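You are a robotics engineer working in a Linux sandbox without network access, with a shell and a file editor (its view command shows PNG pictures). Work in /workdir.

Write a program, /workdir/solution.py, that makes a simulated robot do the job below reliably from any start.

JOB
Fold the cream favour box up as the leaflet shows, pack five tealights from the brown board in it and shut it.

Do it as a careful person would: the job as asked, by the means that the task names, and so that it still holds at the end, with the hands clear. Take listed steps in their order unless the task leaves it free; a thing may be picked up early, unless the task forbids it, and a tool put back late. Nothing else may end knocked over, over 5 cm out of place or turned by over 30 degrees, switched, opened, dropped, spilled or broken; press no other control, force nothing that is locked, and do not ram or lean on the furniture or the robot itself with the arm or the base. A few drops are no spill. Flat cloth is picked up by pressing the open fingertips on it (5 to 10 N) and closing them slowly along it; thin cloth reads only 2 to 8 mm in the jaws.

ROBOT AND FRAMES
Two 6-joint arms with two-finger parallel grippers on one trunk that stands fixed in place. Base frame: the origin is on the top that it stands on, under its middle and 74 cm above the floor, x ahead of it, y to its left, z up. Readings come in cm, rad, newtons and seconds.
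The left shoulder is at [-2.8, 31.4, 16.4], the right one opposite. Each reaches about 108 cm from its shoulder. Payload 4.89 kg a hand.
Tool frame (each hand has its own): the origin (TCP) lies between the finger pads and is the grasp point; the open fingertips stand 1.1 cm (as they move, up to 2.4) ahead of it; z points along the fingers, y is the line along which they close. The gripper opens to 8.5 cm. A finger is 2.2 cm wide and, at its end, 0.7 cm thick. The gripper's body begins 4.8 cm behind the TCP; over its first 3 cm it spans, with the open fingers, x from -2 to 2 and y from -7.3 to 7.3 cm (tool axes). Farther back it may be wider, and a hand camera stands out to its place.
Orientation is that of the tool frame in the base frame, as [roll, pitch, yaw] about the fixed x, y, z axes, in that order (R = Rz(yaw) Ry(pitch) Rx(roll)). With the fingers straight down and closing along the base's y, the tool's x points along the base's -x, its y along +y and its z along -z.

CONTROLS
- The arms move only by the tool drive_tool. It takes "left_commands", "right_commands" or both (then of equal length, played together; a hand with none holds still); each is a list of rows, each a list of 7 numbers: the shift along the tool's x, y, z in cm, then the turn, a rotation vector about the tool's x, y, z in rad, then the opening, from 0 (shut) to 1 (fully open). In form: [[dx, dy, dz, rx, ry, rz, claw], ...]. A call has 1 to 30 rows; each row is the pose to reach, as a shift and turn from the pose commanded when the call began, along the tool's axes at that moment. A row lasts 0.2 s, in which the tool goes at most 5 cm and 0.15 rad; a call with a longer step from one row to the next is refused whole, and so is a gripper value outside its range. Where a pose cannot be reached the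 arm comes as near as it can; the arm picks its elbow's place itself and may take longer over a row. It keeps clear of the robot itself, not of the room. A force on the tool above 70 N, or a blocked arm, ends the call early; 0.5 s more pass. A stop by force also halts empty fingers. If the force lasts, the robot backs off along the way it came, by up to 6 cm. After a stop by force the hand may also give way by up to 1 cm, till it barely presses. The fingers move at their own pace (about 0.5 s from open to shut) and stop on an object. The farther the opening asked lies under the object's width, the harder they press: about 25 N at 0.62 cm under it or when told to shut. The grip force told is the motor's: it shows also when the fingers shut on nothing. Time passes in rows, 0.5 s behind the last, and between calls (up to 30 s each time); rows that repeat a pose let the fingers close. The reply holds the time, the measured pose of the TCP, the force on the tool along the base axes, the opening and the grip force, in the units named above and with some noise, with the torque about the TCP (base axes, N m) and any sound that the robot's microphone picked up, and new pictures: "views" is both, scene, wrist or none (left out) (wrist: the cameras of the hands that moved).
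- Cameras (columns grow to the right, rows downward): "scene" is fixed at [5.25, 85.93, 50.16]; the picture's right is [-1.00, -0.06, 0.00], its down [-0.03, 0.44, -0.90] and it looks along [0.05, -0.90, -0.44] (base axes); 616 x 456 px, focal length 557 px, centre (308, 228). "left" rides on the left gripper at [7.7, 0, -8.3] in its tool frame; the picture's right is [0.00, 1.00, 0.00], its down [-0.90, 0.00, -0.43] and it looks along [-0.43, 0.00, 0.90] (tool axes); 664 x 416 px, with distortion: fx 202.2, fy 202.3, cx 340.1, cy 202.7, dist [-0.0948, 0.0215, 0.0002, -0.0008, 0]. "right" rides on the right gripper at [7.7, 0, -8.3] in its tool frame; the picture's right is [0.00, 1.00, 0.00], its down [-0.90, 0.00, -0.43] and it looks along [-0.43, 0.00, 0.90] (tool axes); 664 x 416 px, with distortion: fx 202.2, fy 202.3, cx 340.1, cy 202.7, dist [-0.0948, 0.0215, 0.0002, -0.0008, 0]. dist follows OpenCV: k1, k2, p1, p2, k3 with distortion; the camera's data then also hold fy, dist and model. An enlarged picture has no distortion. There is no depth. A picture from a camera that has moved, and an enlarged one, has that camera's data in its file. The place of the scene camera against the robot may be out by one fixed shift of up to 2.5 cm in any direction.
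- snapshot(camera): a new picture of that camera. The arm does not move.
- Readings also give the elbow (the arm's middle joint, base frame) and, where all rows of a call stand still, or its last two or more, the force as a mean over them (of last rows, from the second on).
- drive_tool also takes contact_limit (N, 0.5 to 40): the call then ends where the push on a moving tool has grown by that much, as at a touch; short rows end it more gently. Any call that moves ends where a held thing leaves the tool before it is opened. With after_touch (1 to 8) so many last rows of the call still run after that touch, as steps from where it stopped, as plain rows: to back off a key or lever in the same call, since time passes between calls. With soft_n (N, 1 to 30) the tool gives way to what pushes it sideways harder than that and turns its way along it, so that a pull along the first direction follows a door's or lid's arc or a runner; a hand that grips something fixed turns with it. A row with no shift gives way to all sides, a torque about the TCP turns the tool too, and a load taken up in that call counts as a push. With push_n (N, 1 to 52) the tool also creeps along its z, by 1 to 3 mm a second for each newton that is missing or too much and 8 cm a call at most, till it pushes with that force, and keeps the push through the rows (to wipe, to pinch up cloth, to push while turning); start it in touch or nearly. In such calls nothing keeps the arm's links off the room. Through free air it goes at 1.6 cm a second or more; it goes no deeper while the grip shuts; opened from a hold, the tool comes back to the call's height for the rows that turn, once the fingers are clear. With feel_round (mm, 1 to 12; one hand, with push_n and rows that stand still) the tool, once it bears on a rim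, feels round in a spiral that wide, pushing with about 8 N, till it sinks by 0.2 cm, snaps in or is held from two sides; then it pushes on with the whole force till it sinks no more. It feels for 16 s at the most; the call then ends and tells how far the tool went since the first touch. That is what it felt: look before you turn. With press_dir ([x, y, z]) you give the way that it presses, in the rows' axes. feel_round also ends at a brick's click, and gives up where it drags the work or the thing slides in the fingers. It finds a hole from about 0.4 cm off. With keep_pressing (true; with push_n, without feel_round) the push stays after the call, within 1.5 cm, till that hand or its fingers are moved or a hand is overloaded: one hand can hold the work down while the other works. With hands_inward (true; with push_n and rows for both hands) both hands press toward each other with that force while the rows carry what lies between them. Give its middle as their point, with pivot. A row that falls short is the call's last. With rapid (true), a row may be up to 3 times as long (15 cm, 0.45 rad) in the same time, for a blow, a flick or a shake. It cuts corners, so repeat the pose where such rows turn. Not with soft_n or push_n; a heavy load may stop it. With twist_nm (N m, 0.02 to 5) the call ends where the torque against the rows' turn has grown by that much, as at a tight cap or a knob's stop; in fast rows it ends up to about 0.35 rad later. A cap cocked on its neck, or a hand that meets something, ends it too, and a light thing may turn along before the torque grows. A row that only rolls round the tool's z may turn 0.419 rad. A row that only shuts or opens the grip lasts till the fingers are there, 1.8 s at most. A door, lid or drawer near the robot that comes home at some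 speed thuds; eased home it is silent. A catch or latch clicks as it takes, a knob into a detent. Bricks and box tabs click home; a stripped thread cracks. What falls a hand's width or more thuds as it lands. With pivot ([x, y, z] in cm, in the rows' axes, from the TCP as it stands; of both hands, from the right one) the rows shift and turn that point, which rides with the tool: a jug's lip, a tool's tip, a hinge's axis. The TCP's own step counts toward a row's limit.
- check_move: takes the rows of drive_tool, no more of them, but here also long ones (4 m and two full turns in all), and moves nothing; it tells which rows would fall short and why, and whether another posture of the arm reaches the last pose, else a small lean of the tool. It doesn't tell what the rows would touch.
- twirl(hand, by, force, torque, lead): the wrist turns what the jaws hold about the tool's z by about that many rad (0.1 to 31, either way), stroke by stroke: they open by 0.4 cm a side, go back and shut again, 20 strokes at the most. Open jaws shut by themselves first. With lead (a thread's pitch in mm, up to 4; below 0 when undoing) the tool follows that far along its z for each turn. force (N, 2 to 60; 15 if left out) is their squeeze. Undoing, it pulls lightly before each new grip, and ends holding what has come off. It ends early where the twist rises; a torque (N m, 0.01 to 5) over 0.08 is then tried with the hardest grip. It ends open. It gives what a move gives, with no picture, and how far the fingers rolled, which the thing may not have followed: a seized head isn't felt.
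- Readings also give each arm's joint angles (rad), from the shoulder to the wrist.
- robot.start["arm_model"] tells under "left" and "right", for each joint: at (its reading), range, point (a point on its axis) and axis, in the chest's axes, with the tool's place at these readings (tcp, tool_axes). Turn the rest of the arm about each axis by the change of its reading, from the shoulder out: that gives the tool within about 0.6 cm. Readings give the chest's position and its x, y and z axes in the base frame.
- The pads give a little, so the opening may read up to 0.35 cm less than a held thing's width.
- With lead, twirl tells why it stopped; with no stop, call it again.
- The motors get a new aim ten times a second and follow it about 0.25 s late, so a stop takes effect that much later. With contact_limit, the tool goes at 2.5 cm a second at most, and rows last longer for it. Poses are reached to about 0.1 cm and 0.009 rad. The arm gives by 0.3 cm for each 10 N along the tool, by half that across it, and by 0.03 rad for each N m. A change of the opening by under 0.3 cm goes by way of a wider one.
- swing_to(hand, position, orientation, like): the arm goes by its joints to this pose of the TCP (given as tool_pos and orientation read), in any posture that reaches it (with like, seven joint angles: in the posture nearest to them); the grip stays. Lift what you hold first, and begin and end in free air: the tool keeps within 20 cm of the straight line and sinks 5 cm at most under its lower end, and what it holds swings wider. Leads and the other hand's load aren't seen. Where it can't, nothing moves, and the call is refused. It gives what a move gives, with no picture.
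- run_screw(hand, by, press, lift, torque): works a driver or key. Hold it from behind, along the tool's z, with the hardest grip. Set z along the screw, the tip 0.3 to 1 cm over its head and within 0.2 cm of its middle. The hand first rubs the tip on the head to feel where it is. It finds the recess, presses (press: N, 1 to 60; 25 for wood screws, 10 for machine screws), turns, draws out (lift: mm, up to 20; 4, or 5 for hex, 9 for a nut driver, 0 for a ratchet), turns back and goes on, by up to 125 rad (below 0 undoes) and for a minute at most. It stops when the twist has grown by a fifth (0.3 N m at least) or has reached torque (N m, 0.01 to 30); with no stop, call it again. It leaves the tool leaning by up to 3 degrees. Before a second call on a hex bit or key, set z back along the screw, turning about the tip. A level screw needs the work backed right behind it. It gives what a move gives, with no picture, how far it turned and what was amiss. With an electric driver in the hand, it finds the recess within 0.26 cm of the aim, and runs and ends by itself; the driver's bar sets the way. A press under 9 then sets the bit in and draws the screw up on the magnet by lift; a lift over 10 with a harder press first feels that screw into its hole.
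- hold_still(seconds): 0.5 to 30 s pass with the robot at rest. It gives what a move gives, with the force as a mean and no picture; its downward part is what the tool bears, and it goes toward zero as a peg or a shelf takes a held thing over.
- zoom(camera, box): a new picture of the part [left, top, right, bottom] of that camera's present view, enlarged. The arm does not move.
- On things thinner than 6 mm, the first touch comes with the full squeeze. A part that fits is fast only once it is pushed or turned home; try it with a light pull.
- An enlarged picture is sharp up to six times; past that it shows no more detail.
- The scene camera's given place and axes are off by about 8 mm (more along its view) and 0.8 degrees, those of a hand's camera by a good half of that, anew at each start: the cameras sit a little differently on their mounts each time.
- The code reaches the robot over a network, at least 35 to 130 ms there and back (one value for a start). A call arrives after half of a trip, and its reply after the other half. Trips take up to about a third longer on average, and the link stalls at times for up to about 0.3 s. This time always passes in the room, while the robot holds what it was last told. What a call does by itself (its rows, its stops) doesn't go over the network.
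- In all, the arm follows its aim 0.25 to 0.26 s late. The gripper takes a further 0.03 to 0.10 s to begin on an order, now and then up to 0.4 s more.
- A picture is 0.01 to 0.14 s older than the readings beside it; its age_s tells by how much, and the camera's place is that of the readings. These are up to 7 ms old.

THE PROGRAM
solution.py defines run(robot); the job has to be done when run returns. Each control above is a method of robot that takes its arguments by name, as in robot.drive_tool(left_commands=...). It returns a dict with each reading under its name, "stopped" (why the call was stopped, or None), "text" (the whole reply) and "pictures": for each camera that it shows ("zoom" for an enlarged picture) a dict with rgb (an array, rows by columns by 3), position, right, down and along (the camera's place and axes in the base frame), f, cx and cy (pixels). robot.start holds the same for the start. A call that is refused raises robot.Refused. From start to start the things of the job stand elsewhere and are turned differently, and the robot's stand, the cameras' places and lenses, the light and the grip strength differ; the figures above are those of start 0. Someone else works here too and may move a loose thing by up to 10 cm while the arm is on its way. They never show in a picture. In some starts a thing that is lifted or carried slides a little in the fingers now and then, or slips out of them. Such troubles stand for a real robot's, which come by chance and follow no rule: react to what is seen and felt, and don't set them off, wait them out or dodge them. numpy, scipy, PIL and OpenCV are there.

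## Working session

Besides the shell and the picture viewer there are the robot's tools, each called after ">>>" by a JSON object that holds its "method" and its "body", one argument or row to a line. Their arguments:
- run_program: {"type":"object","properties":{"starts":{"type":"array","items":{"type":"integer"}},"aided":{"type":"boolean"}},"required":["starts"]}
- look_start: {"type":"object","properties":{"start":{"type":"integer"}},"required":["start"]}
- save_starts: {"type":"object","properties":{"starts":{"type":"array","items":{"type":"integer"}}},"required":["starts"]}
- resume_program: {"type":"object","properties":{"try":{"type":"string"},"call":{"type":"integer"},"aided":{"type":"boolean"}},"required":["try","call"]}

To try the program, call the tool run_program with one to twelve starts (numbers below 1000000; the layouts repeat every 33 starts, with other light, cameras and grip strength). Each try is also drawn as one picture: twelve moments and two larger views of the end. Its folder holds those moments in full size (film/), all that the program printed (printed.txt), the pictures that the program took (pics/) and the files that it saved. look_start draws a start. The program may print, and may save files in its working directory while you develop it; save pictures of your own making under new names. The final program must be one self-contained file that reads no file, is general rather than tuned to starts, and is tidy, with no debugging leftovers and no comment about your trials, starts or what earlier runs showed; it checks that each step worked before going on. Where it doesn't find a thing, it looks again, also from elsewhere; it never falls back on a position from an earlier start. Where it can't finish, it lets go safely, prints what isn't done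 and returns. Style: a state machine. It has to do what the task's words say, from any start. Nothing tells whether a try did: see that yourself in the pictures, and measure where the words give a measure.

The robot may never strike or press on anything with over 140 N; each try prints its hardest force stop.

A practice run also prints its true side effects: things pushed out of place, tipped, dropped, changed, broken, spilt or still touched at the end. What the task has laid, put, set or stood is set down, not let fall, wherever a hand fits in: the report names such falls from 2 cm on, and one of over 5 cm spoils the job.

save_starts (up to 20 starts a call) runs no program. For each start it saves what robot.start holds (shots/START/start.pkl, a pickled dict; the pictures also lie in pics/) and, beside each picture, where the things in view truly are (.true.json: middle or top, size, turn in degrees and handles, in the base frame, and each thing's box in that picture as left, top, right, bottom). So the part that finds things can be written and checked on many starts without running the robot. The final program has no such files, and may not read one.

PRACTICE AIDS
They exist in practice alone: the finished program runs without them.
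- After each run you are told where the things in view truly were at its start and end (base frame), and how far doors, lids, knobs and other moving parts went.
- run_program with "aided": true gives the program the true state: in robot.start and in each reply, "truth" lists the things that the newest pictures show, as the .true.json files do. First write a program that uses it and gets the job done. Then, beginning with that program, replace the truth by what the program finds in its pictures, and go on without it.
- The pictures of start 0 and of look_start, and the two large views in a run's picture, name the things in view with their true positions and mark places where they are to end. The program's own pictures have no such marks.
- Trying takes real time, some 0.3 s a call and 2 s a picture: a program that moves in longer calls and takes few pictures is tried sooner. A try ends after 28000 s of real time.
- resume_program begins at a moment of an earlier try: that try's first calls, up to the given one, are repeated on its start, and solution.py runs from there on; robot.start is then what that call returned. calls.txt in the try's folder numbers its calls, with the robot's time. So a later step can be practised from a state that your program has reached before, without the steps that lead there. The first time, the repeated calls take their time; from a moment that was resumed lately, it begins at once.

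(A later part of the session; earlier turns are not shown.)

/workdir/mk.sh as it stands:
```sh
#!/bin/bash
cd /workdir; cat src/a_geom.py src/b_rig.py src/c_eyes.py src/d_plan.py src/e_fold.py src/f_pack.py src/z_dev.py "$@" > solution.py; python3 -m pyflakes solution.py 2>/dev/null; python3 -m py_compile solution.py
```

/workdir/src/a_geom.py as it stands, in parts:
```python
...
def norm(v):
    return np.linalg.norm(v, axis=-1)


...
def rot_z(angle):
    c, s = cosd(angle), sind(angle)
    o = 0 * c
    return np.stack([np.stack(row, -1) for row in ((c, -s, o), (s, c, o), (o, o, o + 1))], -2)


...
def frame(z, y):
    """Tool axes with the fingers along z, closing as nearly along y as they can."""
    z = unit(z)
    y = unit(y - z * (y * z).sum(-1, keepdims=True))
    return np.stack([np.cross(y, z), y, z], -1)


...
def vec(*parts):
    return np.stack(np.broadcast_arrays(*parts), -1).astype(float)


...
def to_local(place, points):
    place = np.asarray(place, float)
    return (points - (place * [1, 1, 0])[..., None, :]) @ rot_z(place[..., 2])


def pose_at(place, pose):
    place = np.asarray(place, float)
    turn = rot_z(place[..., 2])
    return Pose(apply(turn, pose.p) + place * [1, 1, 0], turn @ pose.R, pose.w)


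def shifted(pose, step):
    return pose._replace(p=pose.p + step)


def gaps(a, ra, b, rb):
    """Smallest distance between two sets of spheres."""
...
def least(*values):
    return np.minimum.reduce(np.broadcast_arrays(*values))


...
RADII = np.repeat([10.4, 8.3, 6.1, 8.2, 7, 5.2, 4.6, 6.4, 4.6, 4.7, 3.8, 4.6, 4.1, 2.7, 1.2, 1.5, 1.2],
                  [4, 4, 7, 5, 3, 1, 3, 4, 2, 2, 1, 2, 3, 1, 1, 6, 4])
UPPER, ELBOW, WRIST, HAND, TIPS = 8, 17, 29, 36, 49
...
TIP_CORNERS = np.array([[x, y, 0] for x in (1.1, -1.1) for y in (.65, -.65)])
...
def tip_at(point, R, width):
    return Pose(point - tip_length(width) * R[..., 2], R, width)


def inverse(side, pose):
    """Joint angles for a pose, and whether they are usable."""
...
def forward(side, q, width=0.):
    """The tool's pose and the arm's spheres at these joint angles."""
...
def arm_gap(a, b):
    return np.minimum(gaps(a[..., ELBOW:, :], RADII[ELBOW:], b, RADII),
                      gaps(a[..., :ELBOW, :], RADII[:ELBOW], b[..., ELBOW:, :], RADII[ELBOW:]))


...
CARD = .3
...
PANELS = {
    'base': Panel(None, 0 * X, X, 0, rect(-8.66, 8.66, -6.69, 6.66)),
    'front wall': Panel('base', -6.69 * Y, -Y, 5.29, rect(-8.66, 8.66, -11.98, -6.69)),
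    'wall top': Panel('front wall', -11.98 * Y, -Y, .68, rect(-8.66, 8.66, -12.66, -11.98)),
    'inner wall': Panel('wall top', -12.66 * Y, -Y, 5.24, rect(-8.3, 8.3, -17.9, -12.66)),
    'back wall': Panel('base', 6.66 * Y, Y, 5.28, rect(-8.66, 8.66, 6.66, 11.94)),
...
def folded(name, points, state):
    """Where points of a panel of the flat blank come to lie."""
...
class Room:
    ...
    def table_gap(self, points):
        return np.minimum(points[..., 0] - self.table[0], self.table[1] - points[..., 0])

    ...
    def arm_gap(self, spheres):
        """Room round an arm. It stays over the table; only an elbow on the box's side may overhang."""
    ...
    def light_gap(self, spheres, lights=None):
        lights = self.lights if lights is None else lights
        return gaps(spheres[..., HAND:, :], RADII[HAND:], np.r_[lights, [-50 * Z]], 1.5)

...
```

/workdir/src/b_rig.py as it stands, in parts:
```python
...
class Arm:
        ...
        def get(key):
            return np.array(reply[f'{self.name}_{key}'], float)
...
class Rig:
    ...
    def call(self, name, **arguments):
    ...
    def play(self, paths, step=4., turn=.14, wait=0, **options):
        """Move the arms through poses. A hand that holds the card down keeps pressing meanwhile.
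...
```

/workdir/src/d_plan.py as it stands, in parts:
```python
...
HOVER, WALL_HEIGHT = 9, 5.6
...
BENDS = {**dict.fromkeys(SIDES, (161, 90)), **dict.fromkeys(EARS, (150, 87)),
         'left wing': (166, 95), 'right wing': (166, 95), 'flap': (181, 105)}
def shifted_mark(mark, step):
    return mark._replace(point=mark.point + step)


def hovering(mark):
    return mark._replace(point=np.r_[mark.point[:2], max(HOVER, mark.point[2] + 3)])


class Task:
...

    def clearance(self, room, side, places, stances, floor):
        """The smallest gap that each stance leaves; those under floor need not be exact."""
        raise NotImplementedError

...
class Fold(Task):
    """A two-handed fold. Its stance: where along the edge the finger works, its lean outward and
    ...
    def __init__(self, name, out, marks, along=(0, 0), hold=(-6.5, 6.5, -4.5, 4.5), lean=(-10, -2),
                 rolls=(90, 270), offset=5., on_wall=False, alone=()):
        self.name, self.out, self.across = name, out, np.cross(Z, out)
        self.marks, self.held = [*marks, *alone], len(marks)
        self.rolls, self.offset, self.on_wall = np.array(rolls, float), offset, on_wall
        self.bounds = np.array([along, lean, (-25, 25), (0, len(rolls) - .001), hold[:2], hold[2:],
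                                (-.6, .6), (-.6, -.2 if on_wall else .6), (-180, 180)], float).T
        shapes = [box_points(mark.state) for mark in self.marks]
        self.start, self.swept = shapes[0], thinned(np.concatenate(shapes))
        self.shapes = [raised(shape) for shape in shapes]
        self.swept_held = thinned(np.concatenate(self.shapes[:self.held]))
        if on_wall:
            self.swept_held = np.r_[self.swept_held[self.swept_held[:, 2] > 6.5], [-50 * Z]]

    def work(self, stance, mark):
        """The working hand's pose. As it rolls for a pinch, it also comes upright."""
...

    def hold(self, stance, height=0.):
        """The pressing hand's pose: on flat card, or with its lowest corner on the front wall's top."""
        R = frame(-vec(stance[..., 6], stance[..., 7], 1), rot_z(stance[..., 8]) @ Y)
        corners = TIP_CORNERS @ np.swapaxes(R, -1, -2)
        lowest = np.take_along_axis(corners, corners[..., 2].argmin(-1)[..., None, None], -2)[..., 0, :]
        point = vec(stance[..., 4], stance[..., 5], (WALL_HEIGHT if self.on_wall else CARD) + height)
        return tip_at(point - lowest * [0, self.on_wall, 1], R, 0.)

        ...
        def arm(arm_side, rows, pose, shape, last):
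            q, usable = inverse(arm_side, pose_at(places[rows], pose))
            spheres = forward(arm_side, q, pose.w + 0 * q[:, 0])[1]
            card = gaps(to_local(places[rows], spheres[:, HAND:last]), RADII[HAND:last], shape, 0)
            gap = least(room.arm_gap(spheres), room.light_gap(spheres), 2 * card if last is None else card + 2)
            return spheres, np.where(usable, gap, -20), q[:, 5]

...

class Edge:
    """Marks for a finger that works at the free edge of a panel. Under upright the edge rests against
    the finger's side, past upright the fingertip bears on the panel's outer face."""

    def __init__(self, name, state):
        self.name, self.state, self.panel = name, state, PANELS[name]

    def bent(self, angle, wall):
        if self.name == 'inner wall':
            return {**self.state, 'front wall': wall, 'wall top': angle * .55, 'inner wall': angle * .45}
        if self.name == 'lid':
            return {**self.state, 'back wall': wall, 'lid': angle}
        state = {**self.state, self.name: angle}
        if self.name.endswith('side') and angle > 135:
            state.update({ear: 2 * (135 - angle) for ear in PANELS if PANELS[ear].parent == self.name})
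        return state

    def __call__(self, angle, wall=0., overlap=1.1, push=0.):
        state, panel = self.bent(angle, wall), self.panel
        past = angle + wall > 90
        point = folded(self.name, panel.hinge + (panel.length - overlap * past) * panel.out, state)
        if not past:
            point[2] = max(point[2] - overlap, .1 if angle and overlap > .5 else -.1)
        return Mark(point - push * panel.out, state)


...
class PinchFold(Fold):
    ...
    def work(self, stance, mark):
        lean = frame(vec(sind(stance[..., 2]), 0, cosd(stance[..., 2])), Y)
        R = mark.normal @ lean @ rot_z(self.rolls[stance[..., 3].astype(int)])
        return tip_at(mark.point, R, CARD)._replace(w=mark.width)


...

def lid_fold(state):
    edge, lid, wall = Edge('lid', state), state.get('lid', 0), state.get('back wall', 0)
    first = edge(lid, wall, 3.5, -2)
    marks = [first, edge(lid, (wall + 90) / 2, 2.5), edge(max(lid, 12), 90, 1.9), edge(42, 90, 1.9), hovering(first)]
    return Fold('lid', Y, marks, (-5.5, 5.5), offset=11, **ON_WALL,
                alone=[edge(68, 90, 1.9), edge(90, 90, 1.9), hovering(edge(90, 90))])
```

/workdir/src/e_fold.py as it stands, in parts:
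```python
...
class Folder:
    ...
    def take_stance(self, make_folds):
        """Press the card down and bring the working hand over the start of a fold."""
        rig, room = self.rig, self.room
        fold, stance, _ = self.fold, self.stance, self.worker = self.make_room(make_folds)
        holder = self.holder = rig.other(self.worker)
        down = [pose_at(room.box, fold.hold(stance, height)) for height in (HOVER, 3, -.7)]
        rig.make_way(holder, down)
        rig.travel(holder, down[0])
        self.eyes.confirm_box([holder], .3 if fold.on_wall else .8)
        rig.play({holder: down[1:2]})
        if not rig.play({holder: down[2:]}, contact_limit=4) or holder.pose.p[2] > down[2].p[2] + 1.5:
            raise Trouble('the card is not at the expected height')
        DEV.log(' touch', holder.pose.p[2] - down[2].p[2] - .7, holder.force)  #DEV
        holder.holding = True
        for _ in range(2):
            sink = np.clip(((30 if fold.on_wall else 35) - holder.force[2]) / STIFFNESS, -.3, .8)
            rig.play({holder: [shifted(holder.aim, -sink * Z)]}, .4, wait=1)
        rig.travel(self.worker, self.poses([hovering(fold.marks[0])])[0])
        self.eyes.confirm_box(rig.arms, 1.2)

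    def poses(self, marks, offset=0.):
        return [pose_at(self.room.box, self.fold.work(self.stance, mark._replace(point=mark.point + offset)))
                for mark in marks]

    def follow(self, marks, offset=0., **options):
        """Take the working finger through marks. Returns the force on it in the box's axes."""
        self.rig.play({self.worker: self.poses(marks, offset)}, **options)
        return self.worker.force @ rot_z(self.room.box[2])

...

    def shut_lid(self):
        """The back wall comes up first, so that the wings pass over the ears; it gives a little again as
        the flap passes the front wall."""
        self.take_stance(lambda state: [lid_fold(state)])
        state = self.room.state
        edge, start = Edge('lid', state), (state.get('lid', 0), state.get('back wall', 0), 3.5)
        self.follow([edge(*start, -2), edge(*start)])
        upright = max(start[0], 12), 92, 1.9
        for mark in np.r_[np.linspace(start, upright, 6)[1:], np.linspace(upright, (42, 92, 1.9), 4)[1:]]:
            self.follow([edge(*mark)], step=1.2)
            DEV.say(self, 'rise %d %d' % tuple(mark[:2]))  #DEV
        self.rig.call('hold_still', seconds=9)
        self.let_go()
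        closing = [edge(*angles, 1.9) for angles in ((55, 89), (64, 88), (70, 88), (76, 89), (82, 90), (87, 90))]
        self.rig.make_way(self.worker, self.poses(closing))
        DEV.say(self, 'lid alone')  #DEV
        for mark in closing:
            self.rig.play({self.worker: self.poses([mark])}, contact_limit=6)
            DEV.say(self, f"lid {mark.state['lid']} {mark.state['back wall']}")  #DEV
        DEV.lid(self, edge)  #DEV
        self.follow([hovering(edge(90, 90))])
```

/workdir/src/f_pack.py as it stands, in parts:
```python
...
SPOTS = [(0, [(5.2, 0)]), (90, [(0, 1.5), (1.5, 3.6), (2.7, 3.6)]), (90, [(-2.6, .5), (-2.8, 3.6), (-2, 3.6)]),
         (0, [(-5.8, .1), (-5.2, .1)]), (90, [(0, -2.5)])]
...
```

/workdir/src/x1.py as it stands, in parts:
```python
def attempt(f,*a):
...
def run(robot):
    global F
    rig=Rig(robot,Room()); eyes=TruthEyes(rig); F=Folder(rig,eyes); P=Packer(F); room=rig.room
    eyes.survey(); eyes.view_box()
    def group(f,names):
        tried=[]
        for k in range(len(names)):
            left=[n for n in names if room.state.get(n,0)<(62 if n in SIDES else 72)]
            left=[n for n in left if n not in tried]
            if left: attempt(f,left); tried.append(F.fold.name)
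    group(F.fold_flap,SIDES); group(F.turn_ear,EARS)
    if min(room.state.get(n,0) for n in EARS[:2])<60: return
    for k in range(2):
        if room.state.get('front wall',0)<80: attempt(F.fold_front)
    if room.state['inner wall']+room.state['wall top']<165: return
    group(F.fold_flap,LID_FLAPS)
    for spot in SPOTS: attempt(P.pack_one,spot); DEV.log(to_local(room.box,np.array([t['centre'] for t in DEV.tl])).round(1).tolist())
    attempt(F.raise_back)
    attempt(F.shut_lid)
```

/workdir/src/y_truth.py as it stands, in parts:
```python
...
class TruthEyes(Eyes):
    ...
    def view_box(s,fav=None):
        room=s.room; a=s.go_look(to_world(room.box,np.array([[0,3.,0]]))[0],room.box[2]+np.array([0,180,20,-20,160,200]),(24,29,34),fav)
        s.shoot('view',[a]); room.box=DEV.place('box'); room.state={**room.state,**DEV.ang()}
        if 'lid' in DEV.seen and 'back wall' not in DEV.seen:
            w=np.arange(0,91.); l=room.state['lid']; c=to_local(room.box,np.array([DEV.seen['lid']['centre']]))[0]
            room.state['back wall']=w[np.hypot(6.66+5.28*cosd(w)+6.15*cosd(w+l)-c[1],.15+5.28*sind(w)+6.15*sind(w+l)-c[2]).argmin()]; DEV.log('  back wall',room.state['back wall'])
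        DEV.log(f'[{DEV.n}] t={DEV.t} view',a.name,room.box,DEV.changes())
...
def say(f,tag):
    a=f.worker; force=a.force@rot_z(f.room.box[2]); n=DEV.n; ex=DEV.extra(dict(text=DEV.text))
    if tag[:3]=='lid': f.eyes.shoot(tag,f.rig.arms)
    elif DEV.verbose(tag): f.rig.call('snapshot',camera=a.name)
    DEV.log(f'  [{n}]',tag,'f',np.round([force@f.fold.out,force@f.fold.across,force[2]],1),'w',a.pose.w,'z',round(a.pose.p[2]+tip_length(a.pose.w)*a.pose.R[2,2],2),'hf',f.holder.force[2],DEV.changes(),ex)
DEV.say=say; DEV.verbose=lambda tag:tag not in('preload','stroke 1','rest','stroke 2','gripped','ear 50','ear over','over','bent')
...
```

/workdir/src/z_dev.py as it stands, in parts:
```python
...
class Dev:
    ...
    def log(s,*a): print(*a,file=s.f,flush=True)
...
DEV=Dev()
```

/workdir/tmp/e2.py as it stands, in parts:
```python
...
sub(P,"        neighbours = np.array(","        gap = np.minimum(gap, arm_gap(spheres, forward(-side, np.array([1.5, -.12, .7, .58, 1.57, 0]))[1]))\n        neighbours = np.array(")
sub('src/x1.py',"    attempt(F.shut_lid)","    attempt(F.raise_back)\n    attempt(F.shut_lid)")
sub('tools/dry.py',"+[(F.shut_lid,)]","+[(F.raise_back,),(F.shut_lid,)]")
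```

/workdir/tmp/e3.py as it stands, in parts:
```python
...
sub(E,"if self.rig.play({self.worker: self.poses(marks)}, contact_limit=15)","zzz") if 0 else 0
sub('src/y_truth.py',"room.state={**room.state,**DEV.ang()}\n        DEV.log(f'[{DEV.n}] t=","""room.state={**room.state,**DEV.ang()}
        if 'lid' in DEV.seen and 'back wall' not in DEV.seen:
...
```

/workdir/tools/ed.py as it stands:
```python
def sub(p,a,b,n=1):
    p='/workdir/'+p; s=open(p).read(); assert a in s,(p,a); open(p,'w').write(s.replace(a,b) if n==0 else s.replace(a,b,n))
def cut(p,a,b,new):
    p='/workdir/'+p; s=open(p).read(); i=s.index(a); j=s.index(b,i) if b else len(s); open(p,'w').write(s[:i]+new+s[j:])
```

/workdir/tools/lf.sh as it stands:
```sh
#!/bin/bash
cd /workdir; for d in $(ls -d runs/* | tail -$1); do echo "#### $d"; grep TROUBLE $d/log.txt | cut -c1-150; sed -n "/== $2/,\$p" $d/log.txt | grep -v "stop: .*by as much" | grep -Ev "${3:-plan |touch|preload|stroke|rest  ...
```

```bash
cd /workdir; tools/lf.sh 4 fold_front "plan |touch|rest f|gripped|ear 50| shift| over f|== fold_flap| view|lifted [0-9]|carried|slid [0-9]|open [0-9]|down [TF]|pack_one|^\[\[|preload|stroke|carry by|LIGHT|low f|loose f|rise" | cut -c1-125
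```

```text
#### runs/044_start1
== fold_F
 [169] up f [ 2.9 -1.7 1.8] w 0.0 z 8.2  inner=15.2 top=42.6 F=90.5 R F ear=90.2 
 [173] crease f [4.4 0.7 8.5] w 0.0 z 6.36  inner=9.4 top=56.4 L F ear=90.3 
 [175] flat f [-0.4 -0.8 15.3] w 0.0 z 5.76  top=92.9 F=88.1 
 [177] slid f [ 1.4 -0.5 0.7] w 0.0 z 6.7  inner=7.7 top=67.7 F=89.9 
 [179] open f [ 1. -1.5 2.1] w 6.51 z 5.96  top=79.6 inner=10.0 F=74.5 
 [181] catch f [-0. 0.3 2.6] w 4.46 z 4.92  top=92.2 inner=12.1 F=90.4 
 [187] shut f [-10.5 0.6 3.2] w 2.09 z 2.06  top=90.0 inner=72.6 F=88.8 
 [192] shut f [ 1.9 3.6 -1.2] w 0.93 z 1.95  top=71.2 inner=108.9 
 note: heard: click, click
 [194] down f [-2.1 -2. 9.4] w 0.97 z 1.84  inner=100.1 top=80.3 heard: click, click
 [199] home f [-3.4 -2.5 19.1] w 0.0 z 5.86  top=82.5 inner=96.7 
== raise_B
 [392] lifted B f [ 0.5 -1.2 0.4] w 0.31 z 12.46  L wing=95.3 lid=5.7 
== shut_lid
 [431] lid alone f [ 1.3 -0.4 1. ] w 0.01 z 13.39 -0.3 B=90.5 
 [434] lid 55 89 f [ 1. -0.4 1.1] w 0.01 z 12.06 -0.4 lid=52.4 
 [437] lid 64 88 f [ 1.2 0.3 -0.3] w 0.01 z 10.84 -0.3 lid=60.2 
 [440] lid 70 88 f [-0.4 1. 0.2] w 0.01 z 9.85  lid=66.1 
 [443] lid 76 89 f [ 1.7 -0.1 0.5] w 0.01 z 8.64 -0.3 lid=73.4 
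 [446] lid 82 90 f [-0.8 0.7 1.6] w 0.01 z 7.93 -0.3 lid=77.5 
 [449] lid 87 90 f [ 0.3 -0.1 0.7] w 0.01 z 7.84  
 [452] lid press 0 0 f [-0.9 0.3 0.4] w 0.01 z 5.8 -1.1 lid=89.5 
 [455] lid press -0.3 -0.3 f [ 0.2 -0.6 0.6] w 0.01 z 5.5  lid=91.1 
 [458] lid press 0 0.5 f [0.6 0. 1.1] w 0.01 z 6.35 -0.4 lid=89.0 
 [461] lid press 0 2 f [-0.7 0.5 -0.8] w 0.01 z 7.82 -0.2 lid=81.9 
 [464] lid press 0 -0.3 f [-0.2 0.5 0.7] w 0.01 z 5.47 -0.8 lid=93.5 flap=99.6 
 [467] lid press -0.6 -0.7 f [0.2 0.4 0.4] w 0.01 z 5.16  
 [471] lid press 0 0.5 f [-0.1 0.7 1.1] w 0.01 z 6.39  lid=89.3 L wing=93.7 
 [474] lid press 0 2 f [-0. -0.4 0.3] w 0.01 z 7.85 -0.1 lid=82.2 
#### runs/044_start11
== fold_F
 [184] up f [ 1.7 -0.2 2.1] w 0.0 z 8.15  inner=14.3 top=42.5 F=90.5 R F ear=90.0 
 [188] crease f [ 1.7 -1.2 8.9] w 0.0 z 6.23  inner=8.4 top=53.9 
 [190] flat f [-1.3 0.1 16.3] w 0.0 z 5.57  top=93.7 
 [192] slid f [ 0.2 -0.5 0.9] w 0.0 z 6.68  top=66.9 F=88.5 
 [194] open f [ 0.6 -0.1 1.8] w 6.57 z 5.67  top=81.5 F=73.7 
 [196] catch f [5.6 2.5 4.7] w 4.65 z 4.8  inner=20.3 top=89.2 R F ear=98.5 F=83.3 R side=91.7 L side=91.5 
 stop: stopped in row 5 (R hand): the held thing L the tool; the commanded pose is now the measured one | [1.11 0.01 2.68 2.7
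 stop: stopped in row 2 (R hand): the held thing L the tool; the commanded pose is now the measured one | [1.1 0.01 2.68 2.71
 [204] shut f [ 5. -1.5 4.6] w 0.93 z 1.84  inner=109.6 top=70.5 
 note: heard: click, click
 [206] down f [ 2.8 -1.4 15.8] w 0.97 z 1.73  inner=100.3 top=80.1 heard: click, click
 [211] home f [-0.2 -3.4 21.2] w 0.0 z 5.64  top=92.4 inner=86.8 
== raise_B
 [395] lifted B f [ 1.4 -1.5 -0.4] w 0.28 z 12.57  L wing=94.4 lid=3.0 L B ear=88.5 
== shut_lid
 [432] lid alone f [ 0.1 -0.1 0.3] w 0.0 z 13.51  lid=38.8 B=90.5 
 [435] lid 55 89 f [ 0.1 -0.5 1. ] w 0.0 z 12.1  lid=48.0 
 [438] lid 64 88 f [-0.6 -0.4 1. ] w 0.0 z 10.92 -0.8 lid=56.2 
 [441] lid 70 88 f [0.9 0.8 0.8] w 0.0 z 9.88 -0.1 lid=63.4 
 [444] lid 76 89 f [ 0.3 -1. 0.1] w 0.0 z 8.63  lid=71.5 
 [447] lid 82 90 f [-0.6 -1.3 0.5] w 0.0 z 7.68 -1.3 lid=77.8 
 [450] lid 87 90 f [ 0.1 -0.3 0.6] w 0.0 z 6.22  lid=86.6 
 [453] lid press 0 0 f [-1.6 0.4 1.1] w 0.0 z 5.71  lid=89.8 flap=101.1 
 [456] lid press -0.3 -0.3 f [ 0.9 -0.2 1.7] w 0.0 z 5.41 -0.4 lid=91.5 flap=99.4 
 [459] lid press 0 0.5 f [ 0.5 -0.7 0.7] w 0.0 z 6.21  lid=88.8 
 [462] lid press 0 2 f [ 0.8 -0.7 0.1] w 0.0 z 7.68  lid=80.8 
 [465] lid press 0 -0.3 f [-0.2 -0.4 0.2] w 0.0 z 5.53 -0.3 lid=93.4 flap=97.1 
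 [468] lid press -0.6 -0.7 f [1.3 0.3 3.7] w 0.0 z 5.12 -0.3 
 [472] lid press 0 0.5 f [0.3 0.3 0.7] w 0.0 z 6.27 -0.3 lid=89.5 
 [475] lid press 0 2 f [ 0.2 -0.1 0.7] w 0.0 z 7.72  lid=81.9 
#### runs/044_start14
== fold_F
 [208] up f [ 0.1 -0.4 2. ] w 0.02 z 8.25  inner=13.5 top=47.1 F=88.2 R F ear=89.5 
 [212] crease f [ 3. -0.7 9.4] w 0.02 z 6.26  inner=8.5 top=58.9 F=90.5 
 [214] flat f [-1.2 3. 20. ] w 0.02 z 5.62  top=96.4 inner=6.7 F=88.8 L side=90.0 L F ear=89.5 
 [216] slid f [0.7 0.7 1.1] w 0.02 z 6.77  top=68.9 
 [218] open f [ 0.9 -1.2 1. ] w 6.53 z 5.89  top=79.7 F=75.6 
 stop: stopped in row 6 (R hand): the held thing L the tool; the commanded pose is now the measured one | [ 0.85 0.33 2.29 2.
 [221] catch f [0.6 0.2 2. ] w 4.49 z 4.64  top=96.8 inner=12.8 F=87.5 
 [227] shut f [-0.9 -0.6 -4.4] w 0.95 z 1.69  inner=109.0 F=89.9 top=71.1 
 note: heard: click, click
 [229] down f [ 2.3 2.5 12.8] w 0.95 z 1.6  inner=100.4 top=80.0 heard: click, click
 [234] home f [ 3.9 2.7 27.1] w 0.0 z 5.73  top=89.8 inner=89.5 
== raise_B
 [438] lifted B f [ 1.5 -2.9 -0.1] w 0.3 z 12.55  lid=5.5 
== shut_lid
 [477] lid alone f [ 0.7 -0.2 1. ] w 0.03 z 13.43  B=90.5 
 [480] lid 55 89 f [ 0.6 -0.1 0.8] w 0.03 z 12.11  lid=48.0 
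 [483] lid 64 88 f [-0.3 -0.4 1.5] w 0.03 z 10.82 -0.4 lid=57.0 
 [486] lid 70 88 f [-0.1 -0.2 2.4] w 0.03 z 9.75  lid=63.9 
 [489] lid 76 89 f [ 0.1 -0.3 1.1] w 0.03 z 8.53 -0.2 lid=72.4 
 [492] lid 82 90 f [-0.4 -0.1 1.8] w 0.03 z 7.68  lid=77.8 R wing=88.4 
 [495] lid 87 90 f [-0.4 0.3 0.9] w 0.03 z 6.4 -0.3 lid=85.7 
 [498] lid press 0 0 f [-0.9 -0.1 0.3] w 0.03 z 5.89  lid=89.0 flap=99.0 
 [501] lid press -0.3 -0.3 f [-0.4 -0.3 0.8] w 0.03 z 5.57 -0.5 lid=90.9 flap=97.3 
 [504] lid press 0 0.5 f [ 0.4 -0.3 1. ] w 0.03 z 6.47  lid=87.9 
 [507] lid press 0 2 f [0.9 0.1 0.9] w 0.03 z 7.89  lid=80.1 
 [510] lid press 0 -0.3 f [ 0.2 -0.1 1.1] w 0.03 z 5.62  lid=93.1 flap=94.6 
 [513] lid press -0.6 -0.7 f [0.6 0.5 1. ] w 0.03 z 5.29  
 [517] lid press 0 0.5 f [-0.6 -0.1 0.9] w 0.03 z 6.54  lid=88.3 
 [520] lid press 0 2 f [0.8 0.5 0.2] w 0.03 z 7.87  lid=81.0 
#### runs/044_start17
TROUBLE the card is not at the expected height
== fold_F
 [191] up f [ 1.3 -1.8 1.3] w 0.0 z 8.26  inner=14.7 top=42.0 F=90.5 L F ear=91.1 
 [195] crease f [ 1.4 -4.6 10.4] w 0.0 z 6.31  inner=10.4 top=54.3 R F ear=90.2 
 [197] flat f [ 0. -3.4 16.6] w 0.0 z 5.62  top=96.2 inner=8.7 F=88.5 L side=90.0 
 [199] slid f [0.8 0.4 0.9] w 0.0 z 6.79  top=68.4 F=86.9 L F ear=89.4 
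 [201] open f [ 0.1 0.9 -0.1] w 6.49 z 5.83  top=81.7 inner=10.3 F=71.4 R F ear=88.5 
 [203] catch f [10.2 2.6 7.1] w 4.83 z 5.01  inner=25.0 top=84.7 F=80.1 L F ear=103.7 R F ear=103.5 L side=91.9 
 stop: stopped in row 4 (R hand): the held thing L the tool; the commanded pose is now the measured one | [ 1.43 -0.15 2.7 2.
 [210] shut f [-2. 2.9 0. ] w 0.92 z 1.77  top=69.8 L F ear=89.6 R F ear=89.6 
 [212] down f [-5.4 0.9 12. ] w 0.92 z 1.72  inner=107.2 top=73.0 
 note: heard: click, click
 [217] home f [-0.5 -1.2 18.3] w 0.0 z 5.8  top=80.8 inner=98.3 heard: click, click
== raise_B
 [395] lifted B f [ 4.8 -6.3 7. ] w 0.26 z 12.35  L wing=95.5 lid=2.9 
== shut_lid
 [431] lid alone f [ 0.9 0.4 -1. ] w 0.0 z 13.62  
 [434] lid 55 89 f [-0.3 0.3 1.6] w 0.0 z 12.28 -0.6 lid=52.1 
 [437] lid 64 88 f [-0.6 -0.1 1.9] w 0.0 z 11.01  lid=60.0 
 [440] lid 70 88 f [ 0.2 -0.5 2. ] w 0.0 z 10.08  lid=65.7 
 [443] lid 76 89 f [ 0.7 -0.7 1.6] w 0.0 z 8.81 -0.9 lid=73.2 
 [446] lid 82 90 f [ 0.1 -0.2 0.5] w 0.0 z 7.99  lid=77.9 R wing=88.7 
 [449] lid 87 90 f [-0. 0.9 1.3] w 0.0 z 6.55  lid=86.0 
 [452] lid press 0 0 f [0.2 0.1 1.2] w 0.0 z 6.03  lid=88.7 
 [455] lid press -0.3 -0.3 f [ 0.7 -0.2 1. ] w 0.0 z 5.75 -0.3 lid=90.3 flap=101.3 
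 [458] lid press 0 0.5 f [-0.6 0.7 1.2] w 0.0 z 6.62  lid=87.8 
 [461] lid press 0 2 f [-0.7 0.7 1.6] w 0.0 z 8.24  lid=80.1 
 [464] lid press 0 -0.3 f [-0.6 -0. 1.1] w 0.0 z 5.92  lid=92.0 flap=99.1 
 [467] lid press -0.6 -0.7 f [ 0.4 -0.3 0.3] w 0.0 z 5.47 -0.2 
 [471] lid press 0 0.5 f [-0.2 0.2 1.5] w 0.0 z 6.66 -0.8 lid=88.5 
 [474] lid press 0 2 f [-0.5 0.3 1. ] w 0.0 z 8.05 -1.1 lid=81.8 
```

```bash
cd /workdir; grep -B6 -A6 TROUBLE runs/044_start17/log.txt | cut -c1-200; sed -n '/== pack_one/,/== raise_back/p' runs/044_start14/log.txt | cut -c1-170 | grep -v "by as much" | head -70; grep -h "t=" runs/044_start1/log.txt | cut -c1-150
```

```text
 touch -0.13051125619888082 [0.4 0.2 0.8]
  [69] gripped f [ 3.4 -0.1  0.2] w 0.33 z 3.09 hf 38.0  
  [72] ear over f [ 5.2  1.1 -0.3] w 0.34 z 3.14 hf 37.4  
[79] t=190.1 view right [20.8 20.3 19. ] left front ear=86.7
== turn_ear ['right front ear', 'left back ear', 'right back ear']
 plan right front ear 2.4 1 [  0.     0.    16.08   0.44  -2.68   4.35  -0.4   -0.35 -13.12]
TROUBLE the card is not at the expected height
[89] t=213.8 view right [20.8 20.3 19. ] 
== turn_ear ['right front ear', 'left back ear', 'right back ear']
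 plan right front ear 2.3 1 [ 0.    0.   21.1   0.94 -2.53  8.72 -0.4  -0.49  2.33]
   stop: stopped in row 1 (left hand): the force on the tool changed by as much as was asked; the commanded pose now lies on the row's line, as far along as the tool got |  [ 0.91 -0.18  2.7   2.19  2
 touch -0.13335339317283812 [ 0.5 -0.4  0.9]
  [102] gripped f [-0.3 -0.3  0.4] w 0.31 z 3.09 hf 37.9  
== pack_one (0, [(5.2, 0)])
 plan tealight 2.5 -1 [   4.86 -103.6    -0.27    0.3 ]
 lifted 4.16 [-0.4 -0.1 -0.3] False
 carried 4.16 [-0.5 -0.3 -0.5] False
 down True 0.28812015620931364 4.16 [-0.2  0.7  1.3]
 slid 4.16 [ 0.8 -0.3 -1. ]
 open 4.86 [-0.8  0.   0.4]
[353] t=881.5 view right [  1.2 -15.1 -79. ] 
[[5.0, 0.1, 1.3], [-33.6, 29.6, 1.9], [-32.4, 20.5, 1.9], [-31.2, 11.4, 1.9], [-39.5, 14.7, 1.9]]
== pack_one (90, [(0, 1.5), (1.5, 3.6), (2.7, 3.6)])
 plan tealight 2.1 -1 [   1.11 -146.06   10.89    1.29]
 lifted 4.14 [ 0.7 -0.3  0.3] False
 carry by route
 carried 4.14 [ 0.8 -0.3 -0.6] False
 down True 0.4980869895084732 4.14 [-0.2 -0.3  0.3]
 slid 4.14 [ 0.6 -0.7  0.3]
 open 4.85 [ 0.5 -0.7  0.4]
[368] t=917.9 view right [  1.2 -15.1 -79. ] 
[[5.2, 0.0, 1.3], [2.6, 3.5, 1.3], [-32.4, 20.5, 1.9], [-31.2, 11.4, 1.9], [-39.5, 14.7, 1.9]]
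== pack_one (90, [(-2.6, 0.5), (-2.8, 3.6), (-2, 3.6)])
 plan tealight 2.3 1 [1.13 8.79 0.61 0.81]
 lifted 0.0 [-0.8 -0.1  0.1] False
 carry by route
 carried 0.0 [-0.4  0.5 -0.2] False
 down False 0.08822166853135638 0.0 [0.4 0.4 0. ]
 slid 0.0 [ 0.4 -0.2  0.2]
 open 4.77 [0.5 0.3 0.1]
[383] t=952.0 view right [  1.2 -15.1 -79. ] 
[[5.6, -0.3, 1.3], [3.8, 3.4, 1.3], [-27.6, 23.6, 1.9], [-31.2, 11.4, 1.9], [-39.5, 14.7, 1.9]]
== pack_one (0, [(-5.8, 0.1), (-5.2, 0.1)])
 plan tealight 2.4 1 [  1.26 171.72   1.59   1.33]
 lifted 4.21 [ 0.5 -0.2 -0.1] False
 carry by route
 carried 4.21 [ 0.5 -0.7  0.2] False
 down True -0.05104585349426971 4.21 [-1.   0.4  1.3]
 slid 4.21 [0.1 0.1 0. ]
 open 4.89 [-0.2 -0.4  0.4]
[398] t=986.9 view right [  1.2 -15.1 -79. ] 
[[5.6, -0.3, 1.3], [3.8, 3.4, 1.3], [-5.3, 0.2, 1.3], [-27.6, 23.6, 1.9], [-39.5, 14.7, 1.9]]
== pack_one (90, [(0, -2.5)])
 plan tealight 2.1 1 [  0.57 135.34  12.7    1.22]
 lifted 4.14 [ 0.6 -0.1 -0.2] False
 carry by route
 carried 4.14 [-0.7 -0.1 -0.5] False
 down True 0.23241397041013911 4.14 [ 0.4 -0.2  1.1]
 slid 4.14 [ 0.  -0.4  2.6]
 open 4.87 [ 0.2  1.  -0.1]
[412] t=1016.5 view right [  1.2 -15.1 -79. ] 
[[5.6, -0.3, 1.3], [3.8, 3.4, 1.3], [-5.3, 0.2, 1.3], [0.1, -2.7, 1.3], [-27.6, 23.6, 1.9]]
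== raise_back
[9] t=10.1 view left [ 18.1  16.4 149. ] 
[32] t=66.0 view right [ 18.   16.5 149. ] left side=91.0 left back ear=-28.6 left front ear=-29.3
[54] t=113.5 view left [ 18.2  16.4 149. ] right side=89.4 right back ear=-23.1 right front ear=-23.1
[75] t=167.1 view right [ 18.2  16.4 149. ] left side=87.9 left front ear=86.9
[96] t=217.3 view right [ 18.2  16.3 148. ] left back ear=86.4
[119] t=279.8 view right [ 18.2  16.3 148. ] right back ear=87.1
[130] t=311.9 view left [ 17.2  13.9 108. ] 
[152] t=365.0 view right [ 17.1  14.  108. ] right front ear=86.8
[206] t=452.8 view right [ 17.1  14.  108. ] left side=90.6
[216] t=492.1 view left [20.3 11.2 98. ] 
[239] t=549.9 view left [20.4 11.3 99. ] 
[248] t=577.9 view left [ 25.9  14.6 130. ] right wing=96.4
[271] t=628.2 view right [ 26.   14.5 130. ] 
[280] t=652.3 view right [ 26.4  18.5 159. ] 
[303] t=702.8 view right [ 26.5  18.7 158. ] 
[318] t=728.9 view right [ 26.5  18.7 158. ] 
[331] t=754.8 view right [ 26.5  18.7 158. ] 
[347] t=794.9 view right [ 26.5  18.7 158. ] 
[363] t=835.3 view right [ 26.5  18.7 158. ] 
[378] t=870.7 view right [ 26.5  18.7 158. ] 
[400] t=916.6 view right [ 27.   19.2 159. ] 
[479] t=1006.4 view right [ 27.   19.3 160. ] lid=55.3 right wing=88.5 right back ear=88.8 back wall=50.7
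```

```bash
cd /workdir; ls runs/044_start1 runs/044_start1/pics | tail -130 | tr '\n' ' '; cat tools/mont.py tools/crop.py tools/dry.py
```

```text
297_right.json 297_right.png 311_right.json 311_right.png 314_right.json 314_right.png 321_right.json 321_right.png 324_left.json 324_left.png 330_left.json 330_left.png 331_right.json 331_right.png 345_right.json 345_right.png 350_right.json 350_right.png 361_right.json 361_right.png 363_right.json 363_right.png 375_right.json 375_right.png 379_left.json 379_left.png 392_right.json 392_right.png 395_left.json 395_left.png 409_right.json 409_right.png 412_left.json 412_left.png 424_right.json 424_right.png 427_left.json 427_left.png 434_left.json 434_left.png 435_right.json 435_right.png 440_right.json 440_right.png 447_right.json 447_right.png 452_left.json 452_left.png 458_left.json 458_left.png 459_right.json 459_right.png 462_right.json 462_right.png 464_right.json 464_right.png 466_right.json 466_right.png 468_right.json 468_right.png 470_right.json 470_right.png 472_right.json 472_right.png 474_right.json 474_right.png 476_right.json 476_right.png 480_left.json 480_left.png 481_right.json 481_right.png 483_left.json 483_left.png 484_right.json 484_right.png 486_left.json 486_left.png 487_right.json 487_right.png 489_left.json 489_left.png 490_right.json 490_right.png 492_left.json 492_left.png 493_right.json 493_right.png 495_left.json 495_left.png 496_right.json 496_right.png 498_left.json 498_left.png 499_right.json 499_right.png 501_left.json 501_left.png 502_right.json 502_right.png 504_left.json 504_left.png 505_right.json 505_right.png 507_left.json 507_left.png 508_right.json 508_right.png 511_left.json 511_left.png 512_right.json 512_right.png 514_left.json 514_left.png 515_right.json 515_right.png 517_left.json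 517_left.png 518_right.json 518_right.png 521_left.json 521_left.png 522_right.json 522_right.png 524_left.json 524_left.png 525_right.json 525_right.png 528_right.json 528_right.png import sys, numpy as np
from PIL import Image, ImageDraw
def mont(files, out, cols=3, scale=1.0, labels=None):
    ims=[Image.open(f).convert('RGB') if isinstance(f,str) else Image.fromarray(f) for f in files]
    w=max(i.width for i in ims); h=max(i.height for i in ims)
    w=int(w*scale);h=int(h*scale)
    rows=(len(ims)+cols-1)//cols
    M=Image.new('RGB',(w*cols,h*rows))
    for k,i in enumerate(ims):
        i=i.resize((int(i.width*scale),int(i.height*scale)),Image.LANCZOS)
        d=ImageDraw.Draw(i); d.text((3,3),labels[k] if labels else (files[k][-40:] if isinstance(files[k],str) else str(k)),fill=(255,255,0))
        M.paste(i,((k%cols)*w,(k//cols)*h))
    M.save(out)
if __name__=='__main__':
    mont(sys.argv[4:],sys.argv[1],int(sys.argv[2]),float(sys.argv[3]))
import sys,glob,numpy as np
from PIL import Image
sys.path.insert(0,'tools')
from mont import mont
run,cols,scale=sys.argv[1],int(sys.argv[2]),float(sys.argv[3]); box=eval(sys.argv[4])
d=sorted(glob.glob(f'runs/{run}*'))[-1]; ims=[];lab=[]
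for n in sys.argv[5:]:
    for f in sorted(glob.glob(f'{d}/pics/{n}*.png')):
        im=Image.open(f).convert('RGB'); ims.append(np.array(im.crop(box) if box else im)); lab.append(f.split('/')[-1])
mont(ims,'tmp/m1.png',cols,scale,lab)
"""Kinematic dry run of the whole sequence with perfect perception: dry.py starts..."""
import sys,os,pickle,time,json
os.environ['OMP_NUM_THREADS']='1'
sys.path.insert(0,'/workdir/tools'); os.chdir('/workdir')
LAY=pickle.load(open('tmp/layouts.pkl','rb'))
src=open('solution.py').read().replace("open('log.txt','a')","open('/workdir/tmp/dry%d.txt','w')"%os.getpid()); exec(src)
class Fake:
    class Refused(Exception): pass
    def __init__(s,n):
        s.start=pickle.load(open(f'shots/{n}/start.pkl','rb')); s.r={k:v for k,v in s.start.items() if k!='pictures'}; s.r['text']=''; s.t=0; s.worst=9; s.bad=0
        s.P={h:Arm(h,s.start).pose for h in('left','right')}
    def drive_tool(s,views=None,contact_limit=None,**k):
        stop=None; Sp={}
        for h,side in(('left',-1),('right',1)):
            rows=k.get(h+'_commands'); p0=s.P[h]
            if not rows: continue
            prev=p0; ps=[]
            for r in rows:
                P=Pose(p0.p+p0.R@r[:3],p0.R@Rotation.from_rotvec(r[3:6]).as_matrix(),r[6]*8.5)
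                assert norm(P.p-prev.p)<=5.001 and norm(turn_between(P.R,prev.R))<=.1501 and 0<=r[6]<=1,(r,len(rows)); prev=P; ps.append(P)
            if contact_limit==4 and s.folder.holder is not None and h==s.folder.holder.name and s.mode=='fold': P=shifted(P,.65*Z); stop='as much as was asked'
            q,ok=inverse(side,Pose(*map(np.array,zip(*ps))))
            q0=inverse(side,p0)[0]; jump=abs(np.diff(np.r_[[q0],q],axis=0)).max(); other='left' if side==1 else 'right'
            S=forward(side,q,np.array([x.w for x in ps]))[1]; g=arm_gap(S,forward(-side,inverse(-side,s.P[other])[0],0.)[1]).min(); rg=s.folder.room.arm_gap(S).min()
            if not ok.all() or jump>.5 or g<.3 or (rg<0 and s.t>8): s.bad+=1; DEV.log('!!!',h,'ok',ok.all(),'jump',round(jump,2),'gap',round(g,1),'room',round(rg,1),'qmin',q.min(0),'qmax',q.max(0))
            s.P[h]=P; s.t+=.2*len(rows); q=inverse(side,P)[0]
            s.r.update({h+'_tool_pos':P.p,h+'_orientation':Rotation.from_matrix(P.R).as_euler('xyz'),h+'_gripper_width':P.w if s.mode!='pack' or P.w>0 else 4.1,h+'_joint angles':np.insert(q,2,0),h+'_ft_force':[0,0,35 if P.p[2]<9 else 0]})
        s.t+=.6; return {**s.r,'stopped':stop,'time':s.t}
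    def hold_still(s,seconds): s.t+=seconds; return {**s.r,'stopped':None,'time':s.t}
    def snapshot(s,camera): return {**s.r,'stopped':None,'time':s.t,'pictures':{}}
class DryEyes(Eyes):
    def view_box(s,fav=None):
        room=s.room; s.go_look(to_world(room.box,np.array([[0,3.,0]]))[0],room.box[2]+np.array([0,180,20,-20,160,200]),(24,29,34),fav)
    def confirm_box(s,*a): pass
    def find_light(s,arm,i): return s.room.lights[i]
DEV.say=DEV.tuck=DEV.lid=lambda *a:0
follow=Folder.follow
def f2(self,*a,**k): follow(self,*a,**k); return self.fold.out*15+3*Z
Folder.follow=f2
sb=Folder.shift_box
def sb2(self,goal):
    v=self.eyes.view_box; self.eyes.view_box=lambda a:(setattr(self.room,'box',goal),v(a)); self.moves+=1
    try: sb(self,goal)
    finally: self.eyes.view_box=v
Folder.shift_box=sb2
mr=Folder.make_room
for n in map(int,sys.argv[1:]):
    l=LAY[n%33]; fk=Fake(n); room=Room(); rig=Rig(fk,room); eyes=DryEyes(rig); F=fk.folder=Folder(rig,eyes); P=Packer(F); F.moves=0; fk.mode='fold'; t=time.time(); out=[]
    DEV.log('#### start',n)
    try:
        for a in rig.arms:
            if abs(a.pose.p[1])>66:
                foot=FOOT*[1,a.side,1]; d=(a.pose.p-foot)*[1,1,0]; rig.play({a:[shifted(a.aim,-d*(1-34/norm(d)))]})
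        rig.play({a:[Pose(np.r_[a.aim.p[:2],44],a.aim.R,0.)] for a in rig.arms})
        room.table=(-35,25) if l['lf'][0][0]<0 else (-4,60)
        room.box,room.board,room.leaflet=(np.array([*l[k][0][:2],l[k][1]],float) for k in('box','board','lf')); room.lights=np.array([[*p[:2],1.9] for p in l['tl']])
        steps=[(F.fold_flap,SIDES)]*2+[(getattr(F,os.environ.get('EAR','turn_ear')),EARS)]*4+[(F.fold_front,)]+[(F.fold_flap,LID_FLAPS)]*3+[(P.pack_one,k) for k in SPOTS]+[(F.raise_back,),(F.shut_lid,)]
        eyes.view_box()
        for f,*a in steps:
            if a and type(a[0])==list: a=[[k for k in a[0] if room.state.get(k,0)<60]]
            DEV.log('==',f.__name__,*a); fk.mode='pack' if f==P.pack_one else 'fold'; m=F.moves; f(*a); eyes.view_box(F.worker); out.append(str(F.moves-m))
    except Trouble as e: out.append(f'TROUBLE {f.__name__} {a} {e}')
    print(n,''.join(out),'bad',fk.bad,'sim',round(fk.t),'cpu',round(time.time()-t),flush=True)
print('log','/workdir/tmp/dry%d.txt'%os.getpid())
```

```bash
cd /workdir; cat > tmp/e4.py <<'EOF'
import sys; sys.path.insert(0,'/workdir/tools')
from ed import *
cut('src/d_plan.py',"    def clearance(self, room, side, places, stances, floor):\n        def arm(arm_side","class Edge:",'''    @staticmethod
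    def reach(room, side, places, pose, shape, last):
        """An arm's spheres at a pose, the room round them, and its last joint's angle."""
        q, usable = inverse(side, pose_at(places, pose))
        spheres = forward(side, q, pose.w + 0 * q[:, 0])[1]
        card = gaps(to_local(places, spheres[:, HAND:last]), RADII[HAND:last], shape, 0)
        gap = least(room.arm_gap(spheres), room.light_gap(spheres), 2 * card if last is None else card + 2)
        return spheres, np.where(usable, gap, -20), q[:, 5]

    def clearance(self, room, side, places, stances, floor):
        lean = norm(stances[:, 6:8])
        cost = .15 * lean ** 2 + 1e-4 * stances[:, 2] ** 2
        line = (self.marks[0].point + stances[:, :1] * abs(self.across)) @ self.across
        rows = np.arange(len(places))
        holder, gap, _ = self.reach(room, -side, places, self.hold(stances), self.swept_held, None)
        gap = least(gap, 2.5, 9 - 10 * lean, 2 + self.offset - abs(stances[:, 4:6] @ self.across[:2] - line))
        for pose in (self.hold(stances), self.work(stances, self.marks[0]))[:2 if self.marks[0].point[2] < 1 else 1]:
            gap = np.minimum(gap, room.table_gap(pose_at(places, pose).p) - .5)
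        rolls = np.zeros(len(rows))
        for i, (mark, shape) in enumerate(zip(self.marks, self.shapes)):
            rows = rows[gap[rows] - cost[rows] > floor]
            if len(rows):
                worker, free, roll = self.reach(room, side, places[rows], self.work(stances[rows], mark), shape, TIPS)
                free, rolls[rows] = np.where(i * abs(roll - rolls[rows]) > i * 3.2, -20, free), roll
                if i >= self.held:
                    holder[rows], room_left, _ = self.reach(
                        room, -side, places[rows], self.guide(stances[rows], self.guides[i - self.held]), shape, TIPS)
                    free = np.minimum(free, room_left)
                gap[rows] = least(gap[rows], free, arm_gap(worker, holder[rows]))
        return gap - cost


''')
sub('src/d_plan.py',"on_wall=False, alone=()):","on_wall=False, guided=()):")
sub('src/d_plan.py',"self.marks, self.held = [*marks, *alone], len(marks)","self.marks, self.held = marks + [mark for mark, _ in guided], len(marks)\n        self.guides = [point for _, point in guided]")
cut('src/d_plan.py',"    def hold(self, stance, height=0.):","    @staticmethod",'''    @staticmethod
    def other_tip(stance, toward):
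        """The other hand's axes, and its fingertip's corner that leads in a direction."""
        R = frame(-vec(stance[..., 6], stance[..., 7], 1), rot_z(stance[..., 8]) @ Y)
        corners = TIP_CORNERS @ np.swapaxes(R, -1, -2)
        return R, np.take_along_axis(corners, (corners @ toward).argmax(-1)[..., None, None], -2)[..., 0, :]

    def hold(self, stance, height=0.):
        """The other hand's pose as it presses on flat card, or with its lowest corner on the front wall."""
        R, lowest = self.other_tip(stance, -Z)
        point = vec(stance[..., 4], stance[..., 5], (WALL_HEIGHT if self.on_wall else CARD) + height)
        return tip_at(point - lowest * [0, self.on_wall, 1], R, 0.)

    def guide(self, stance, point):
        """The other hand's pose as it pushes the lid's flap inward."""
        R, lead = self.other_tip(stance, Y - .2 * Z)
        return tip_at(point + stance[..., 4:5] * X - lead * [0, 1, 1], R, 0.)

''')
cut('src/d_plan.py',"def lid_fold(state):",None,'''def lid_mark(state, lid, flap=None):
    """The finger on the closing lid; it moves back and leans away to leave room at the flap."""
    share = np.clip((lid - 42) / 14, 0, 1)
    return Edge('lid', {**state, 'flap': flap or state['flap']})(lid, 90.5, 1.9 + 2 * share)._replace(lean=22 * share)


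def flap_point(lid, flap, distance=3.):
    return folded('flap', PANELS['flap'].hinge - distance * -Y, {'back wall': 90, 'lid': lid, 'flap': flap})


def lid_fold(state):
    edge, lid, wall = Edge('lid', state), state.get('lid', 0), state.get('back wall', 0)
    first = edge(lid, wall, 3.5, -2)
    marks = [first, edge(lid, (wall + 90) / 2, 2.5), edge(max(lid, 12), 90, 1.9), lid_mark(state, 42), hovering(first)]
    guided = [(lid_mark(state, 56), flap_point(56, 45)), (lid_mark(state, 56, 108), flap_point(56, 108)),
              (lid_mark(state, 74, 110), flap_point(74, 110, 2.1)), (lid_mark(state, 90, 90), vec(0, -11, 10)),
              (hovering(lid_mark(state, 90, 90)), vec(0, -11, 10))]
    return Fold('lid', Y, marks, (-4, 4), (-5, 5, -6.4, -6.4), offset=11, on_wall=True, guided=guided)

''')
sub('src/d_plan.py',"- distance * -Y","+ distance * Y")
sub('src/e_fold.py',"if not rig.play({holder: down[2:]}, contact_limit=4) or holder.pose.p[2] > down[2].p[2] + 1.5:","touched = rig.play({holder: down[2:]}, wait=1, contact_limit=4) or holder.force[2] > 4\n        if not touched or holder.pose.p[2] > down[2].p[2] + 1.5:")
cut('src/e_fold.py',"    def shut_lid(self):",None,'''    def shut_lid(self):
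        """The back wall comes up first, so that the wings pass over the ears. The other hand then bends
        the flap in past the front wall; its spring against that wall is what keeps the lid shut."""
        self.take_stance(lambda state: [lid_fold(state)])
        state, rig, helper = self.room.state, self.rig, self.holder
        edge, start = Edge('lid', state), (state.get('lid', 0), state.get('back wall', 0), 3.5)

        def guide(*points):
            return [pose_at(self.room.box, self.fold.guide(self.stance, point)) for point in points]

        self.follow([edge(*start, -2), edge(*start)])
        upright = max(start[0], 12), 92, 1.9
        for mark in np.r_[np.linspace(start, upright, 6)[1:], np.linspace(upright, (42, 92, 1.9), 4)[1:]]:
            self.follow([edge(*mark)], step=1.2)
            if mark[0] > 20: DEV.say(self, 'lid rise %d %d' % tuple(mark[:2]))  #DEV
        helper.holding = False
        rig.play({helper: [shifted(helper.aim, 1.1 * Z)] + guide(vec(0, -9.5, 7), vec(0, -9.5, 11.5))})
        for angle in (47, 52, 56):
            rig.play({self.worker: self.poses([lid_mark(state, angle)])}, contact_limit=12)
        DEV.say(self, 'lid 56')  #DEV
        rig.play({helper: guide(*(flap_point(56, angle) for angle in np.linspace(min(state['flap'] - 10, 90), 108, 6)))}, wait=1)
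        DEV.say(self, 'lid bent')  #DEV
        for angle, distance in ((62, 3), (68, 2.8), (74, 2.1)):
            rig.play({self.worker: self.poses([lid_mark(state, angle)]), helper: guide(flap_point(angle, 110, distance))}, contact_limit=12)
            DEV.say(self, f'lid guided {angle}')  #DEV
        rig.play({helper: guide(vec(0, -7.5, 7), vec(0, -11, 10))})
        DEV.say(self, 'lid alone')  #DEV
        for angle in (82, 88, 91):
            rig.play({self.worker: self.poses([lid_mark(state, angle)])}, contact_limit=12)
            DEV.say(self, f'lid {angle}')  #DEV
        DEV.lid(self, lid_mark(state, 90))  #DEV
        self.follow([hovering(lid_mark(state, 90))])

''')
EOF
python3 tmp/e4.py
cat > src/x2.py <<'EOF'
def lid(F,mark):
    def press(dy,dz):
        F.rig.play({F.worker:F.poses([shifted_mark(mark,vec(0,dy,dz))])},contact_limit=15); DEV.say(F,f'lid press {dy} {dz}')
    press(-.4,-.4); press(0,3); F.rig.call('hold_still',seconds=25); press(0,3.1)
DEV.lid=lid
import os
VAR={1:(105,166),34:(130,166),67:(152,166),100:(105,140),11:(105,122),44:(105,100),77:(181,122),110:(88,150)}
try: fl,wi=VAR[int(os.getcwd().split('start')[-1].split('/')[0])]
except Exception: fl,wi=105,166; print('no variant',os.getcwd())
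BENDS.update({'flap':(fl,fl*.57),'left wing':(wi,wi*.57),'right wing':(wi,wi*.57)}); DEV.log('variant',fl,wi,os.getcwd())
EOF
python3 - <<'EOF'
import sys; sys.path.insert(0,'/workdir/tools')
from ed import *
sub('src/x1.py',"    for spot in SPOTS: attempt","    for spot in SPOTS[:0]: attempt")
sub('src/x1.py',"    attempt(F.shut_lid)","    attempt(F.shut_lid); rig.call('hold_still',seconds=30); eyes.view_box()")
sub('src/y_truth.py',"'hf',f.holder.force[2]","'hf',(f.holder.force@rot_z(f.room.box[2]))[1:] if tag[:3]=='lid' else f.holder.force[2]")
EOF
./mk.sh src/y_truth.py src/x1.py src/x2.py; cat runs/044_start1/printed.txt | head -5; grep -rn "getcwd" e*.py lib*.py | head -3; (timeout 400 python3 tools/dry.py 1 & timeout 400 python3 tools/dry.py 11; wait)
```

```text
no variant /workdir
11 01000100010000000 bad 0 sim 991 cpu 82
log /workdir/tmp/dry8141.txt
no variant /workdir
1 00000101100000000 bad 2 sim 985 cpu 107
log /workdir/tmp/dry8140.txt
```

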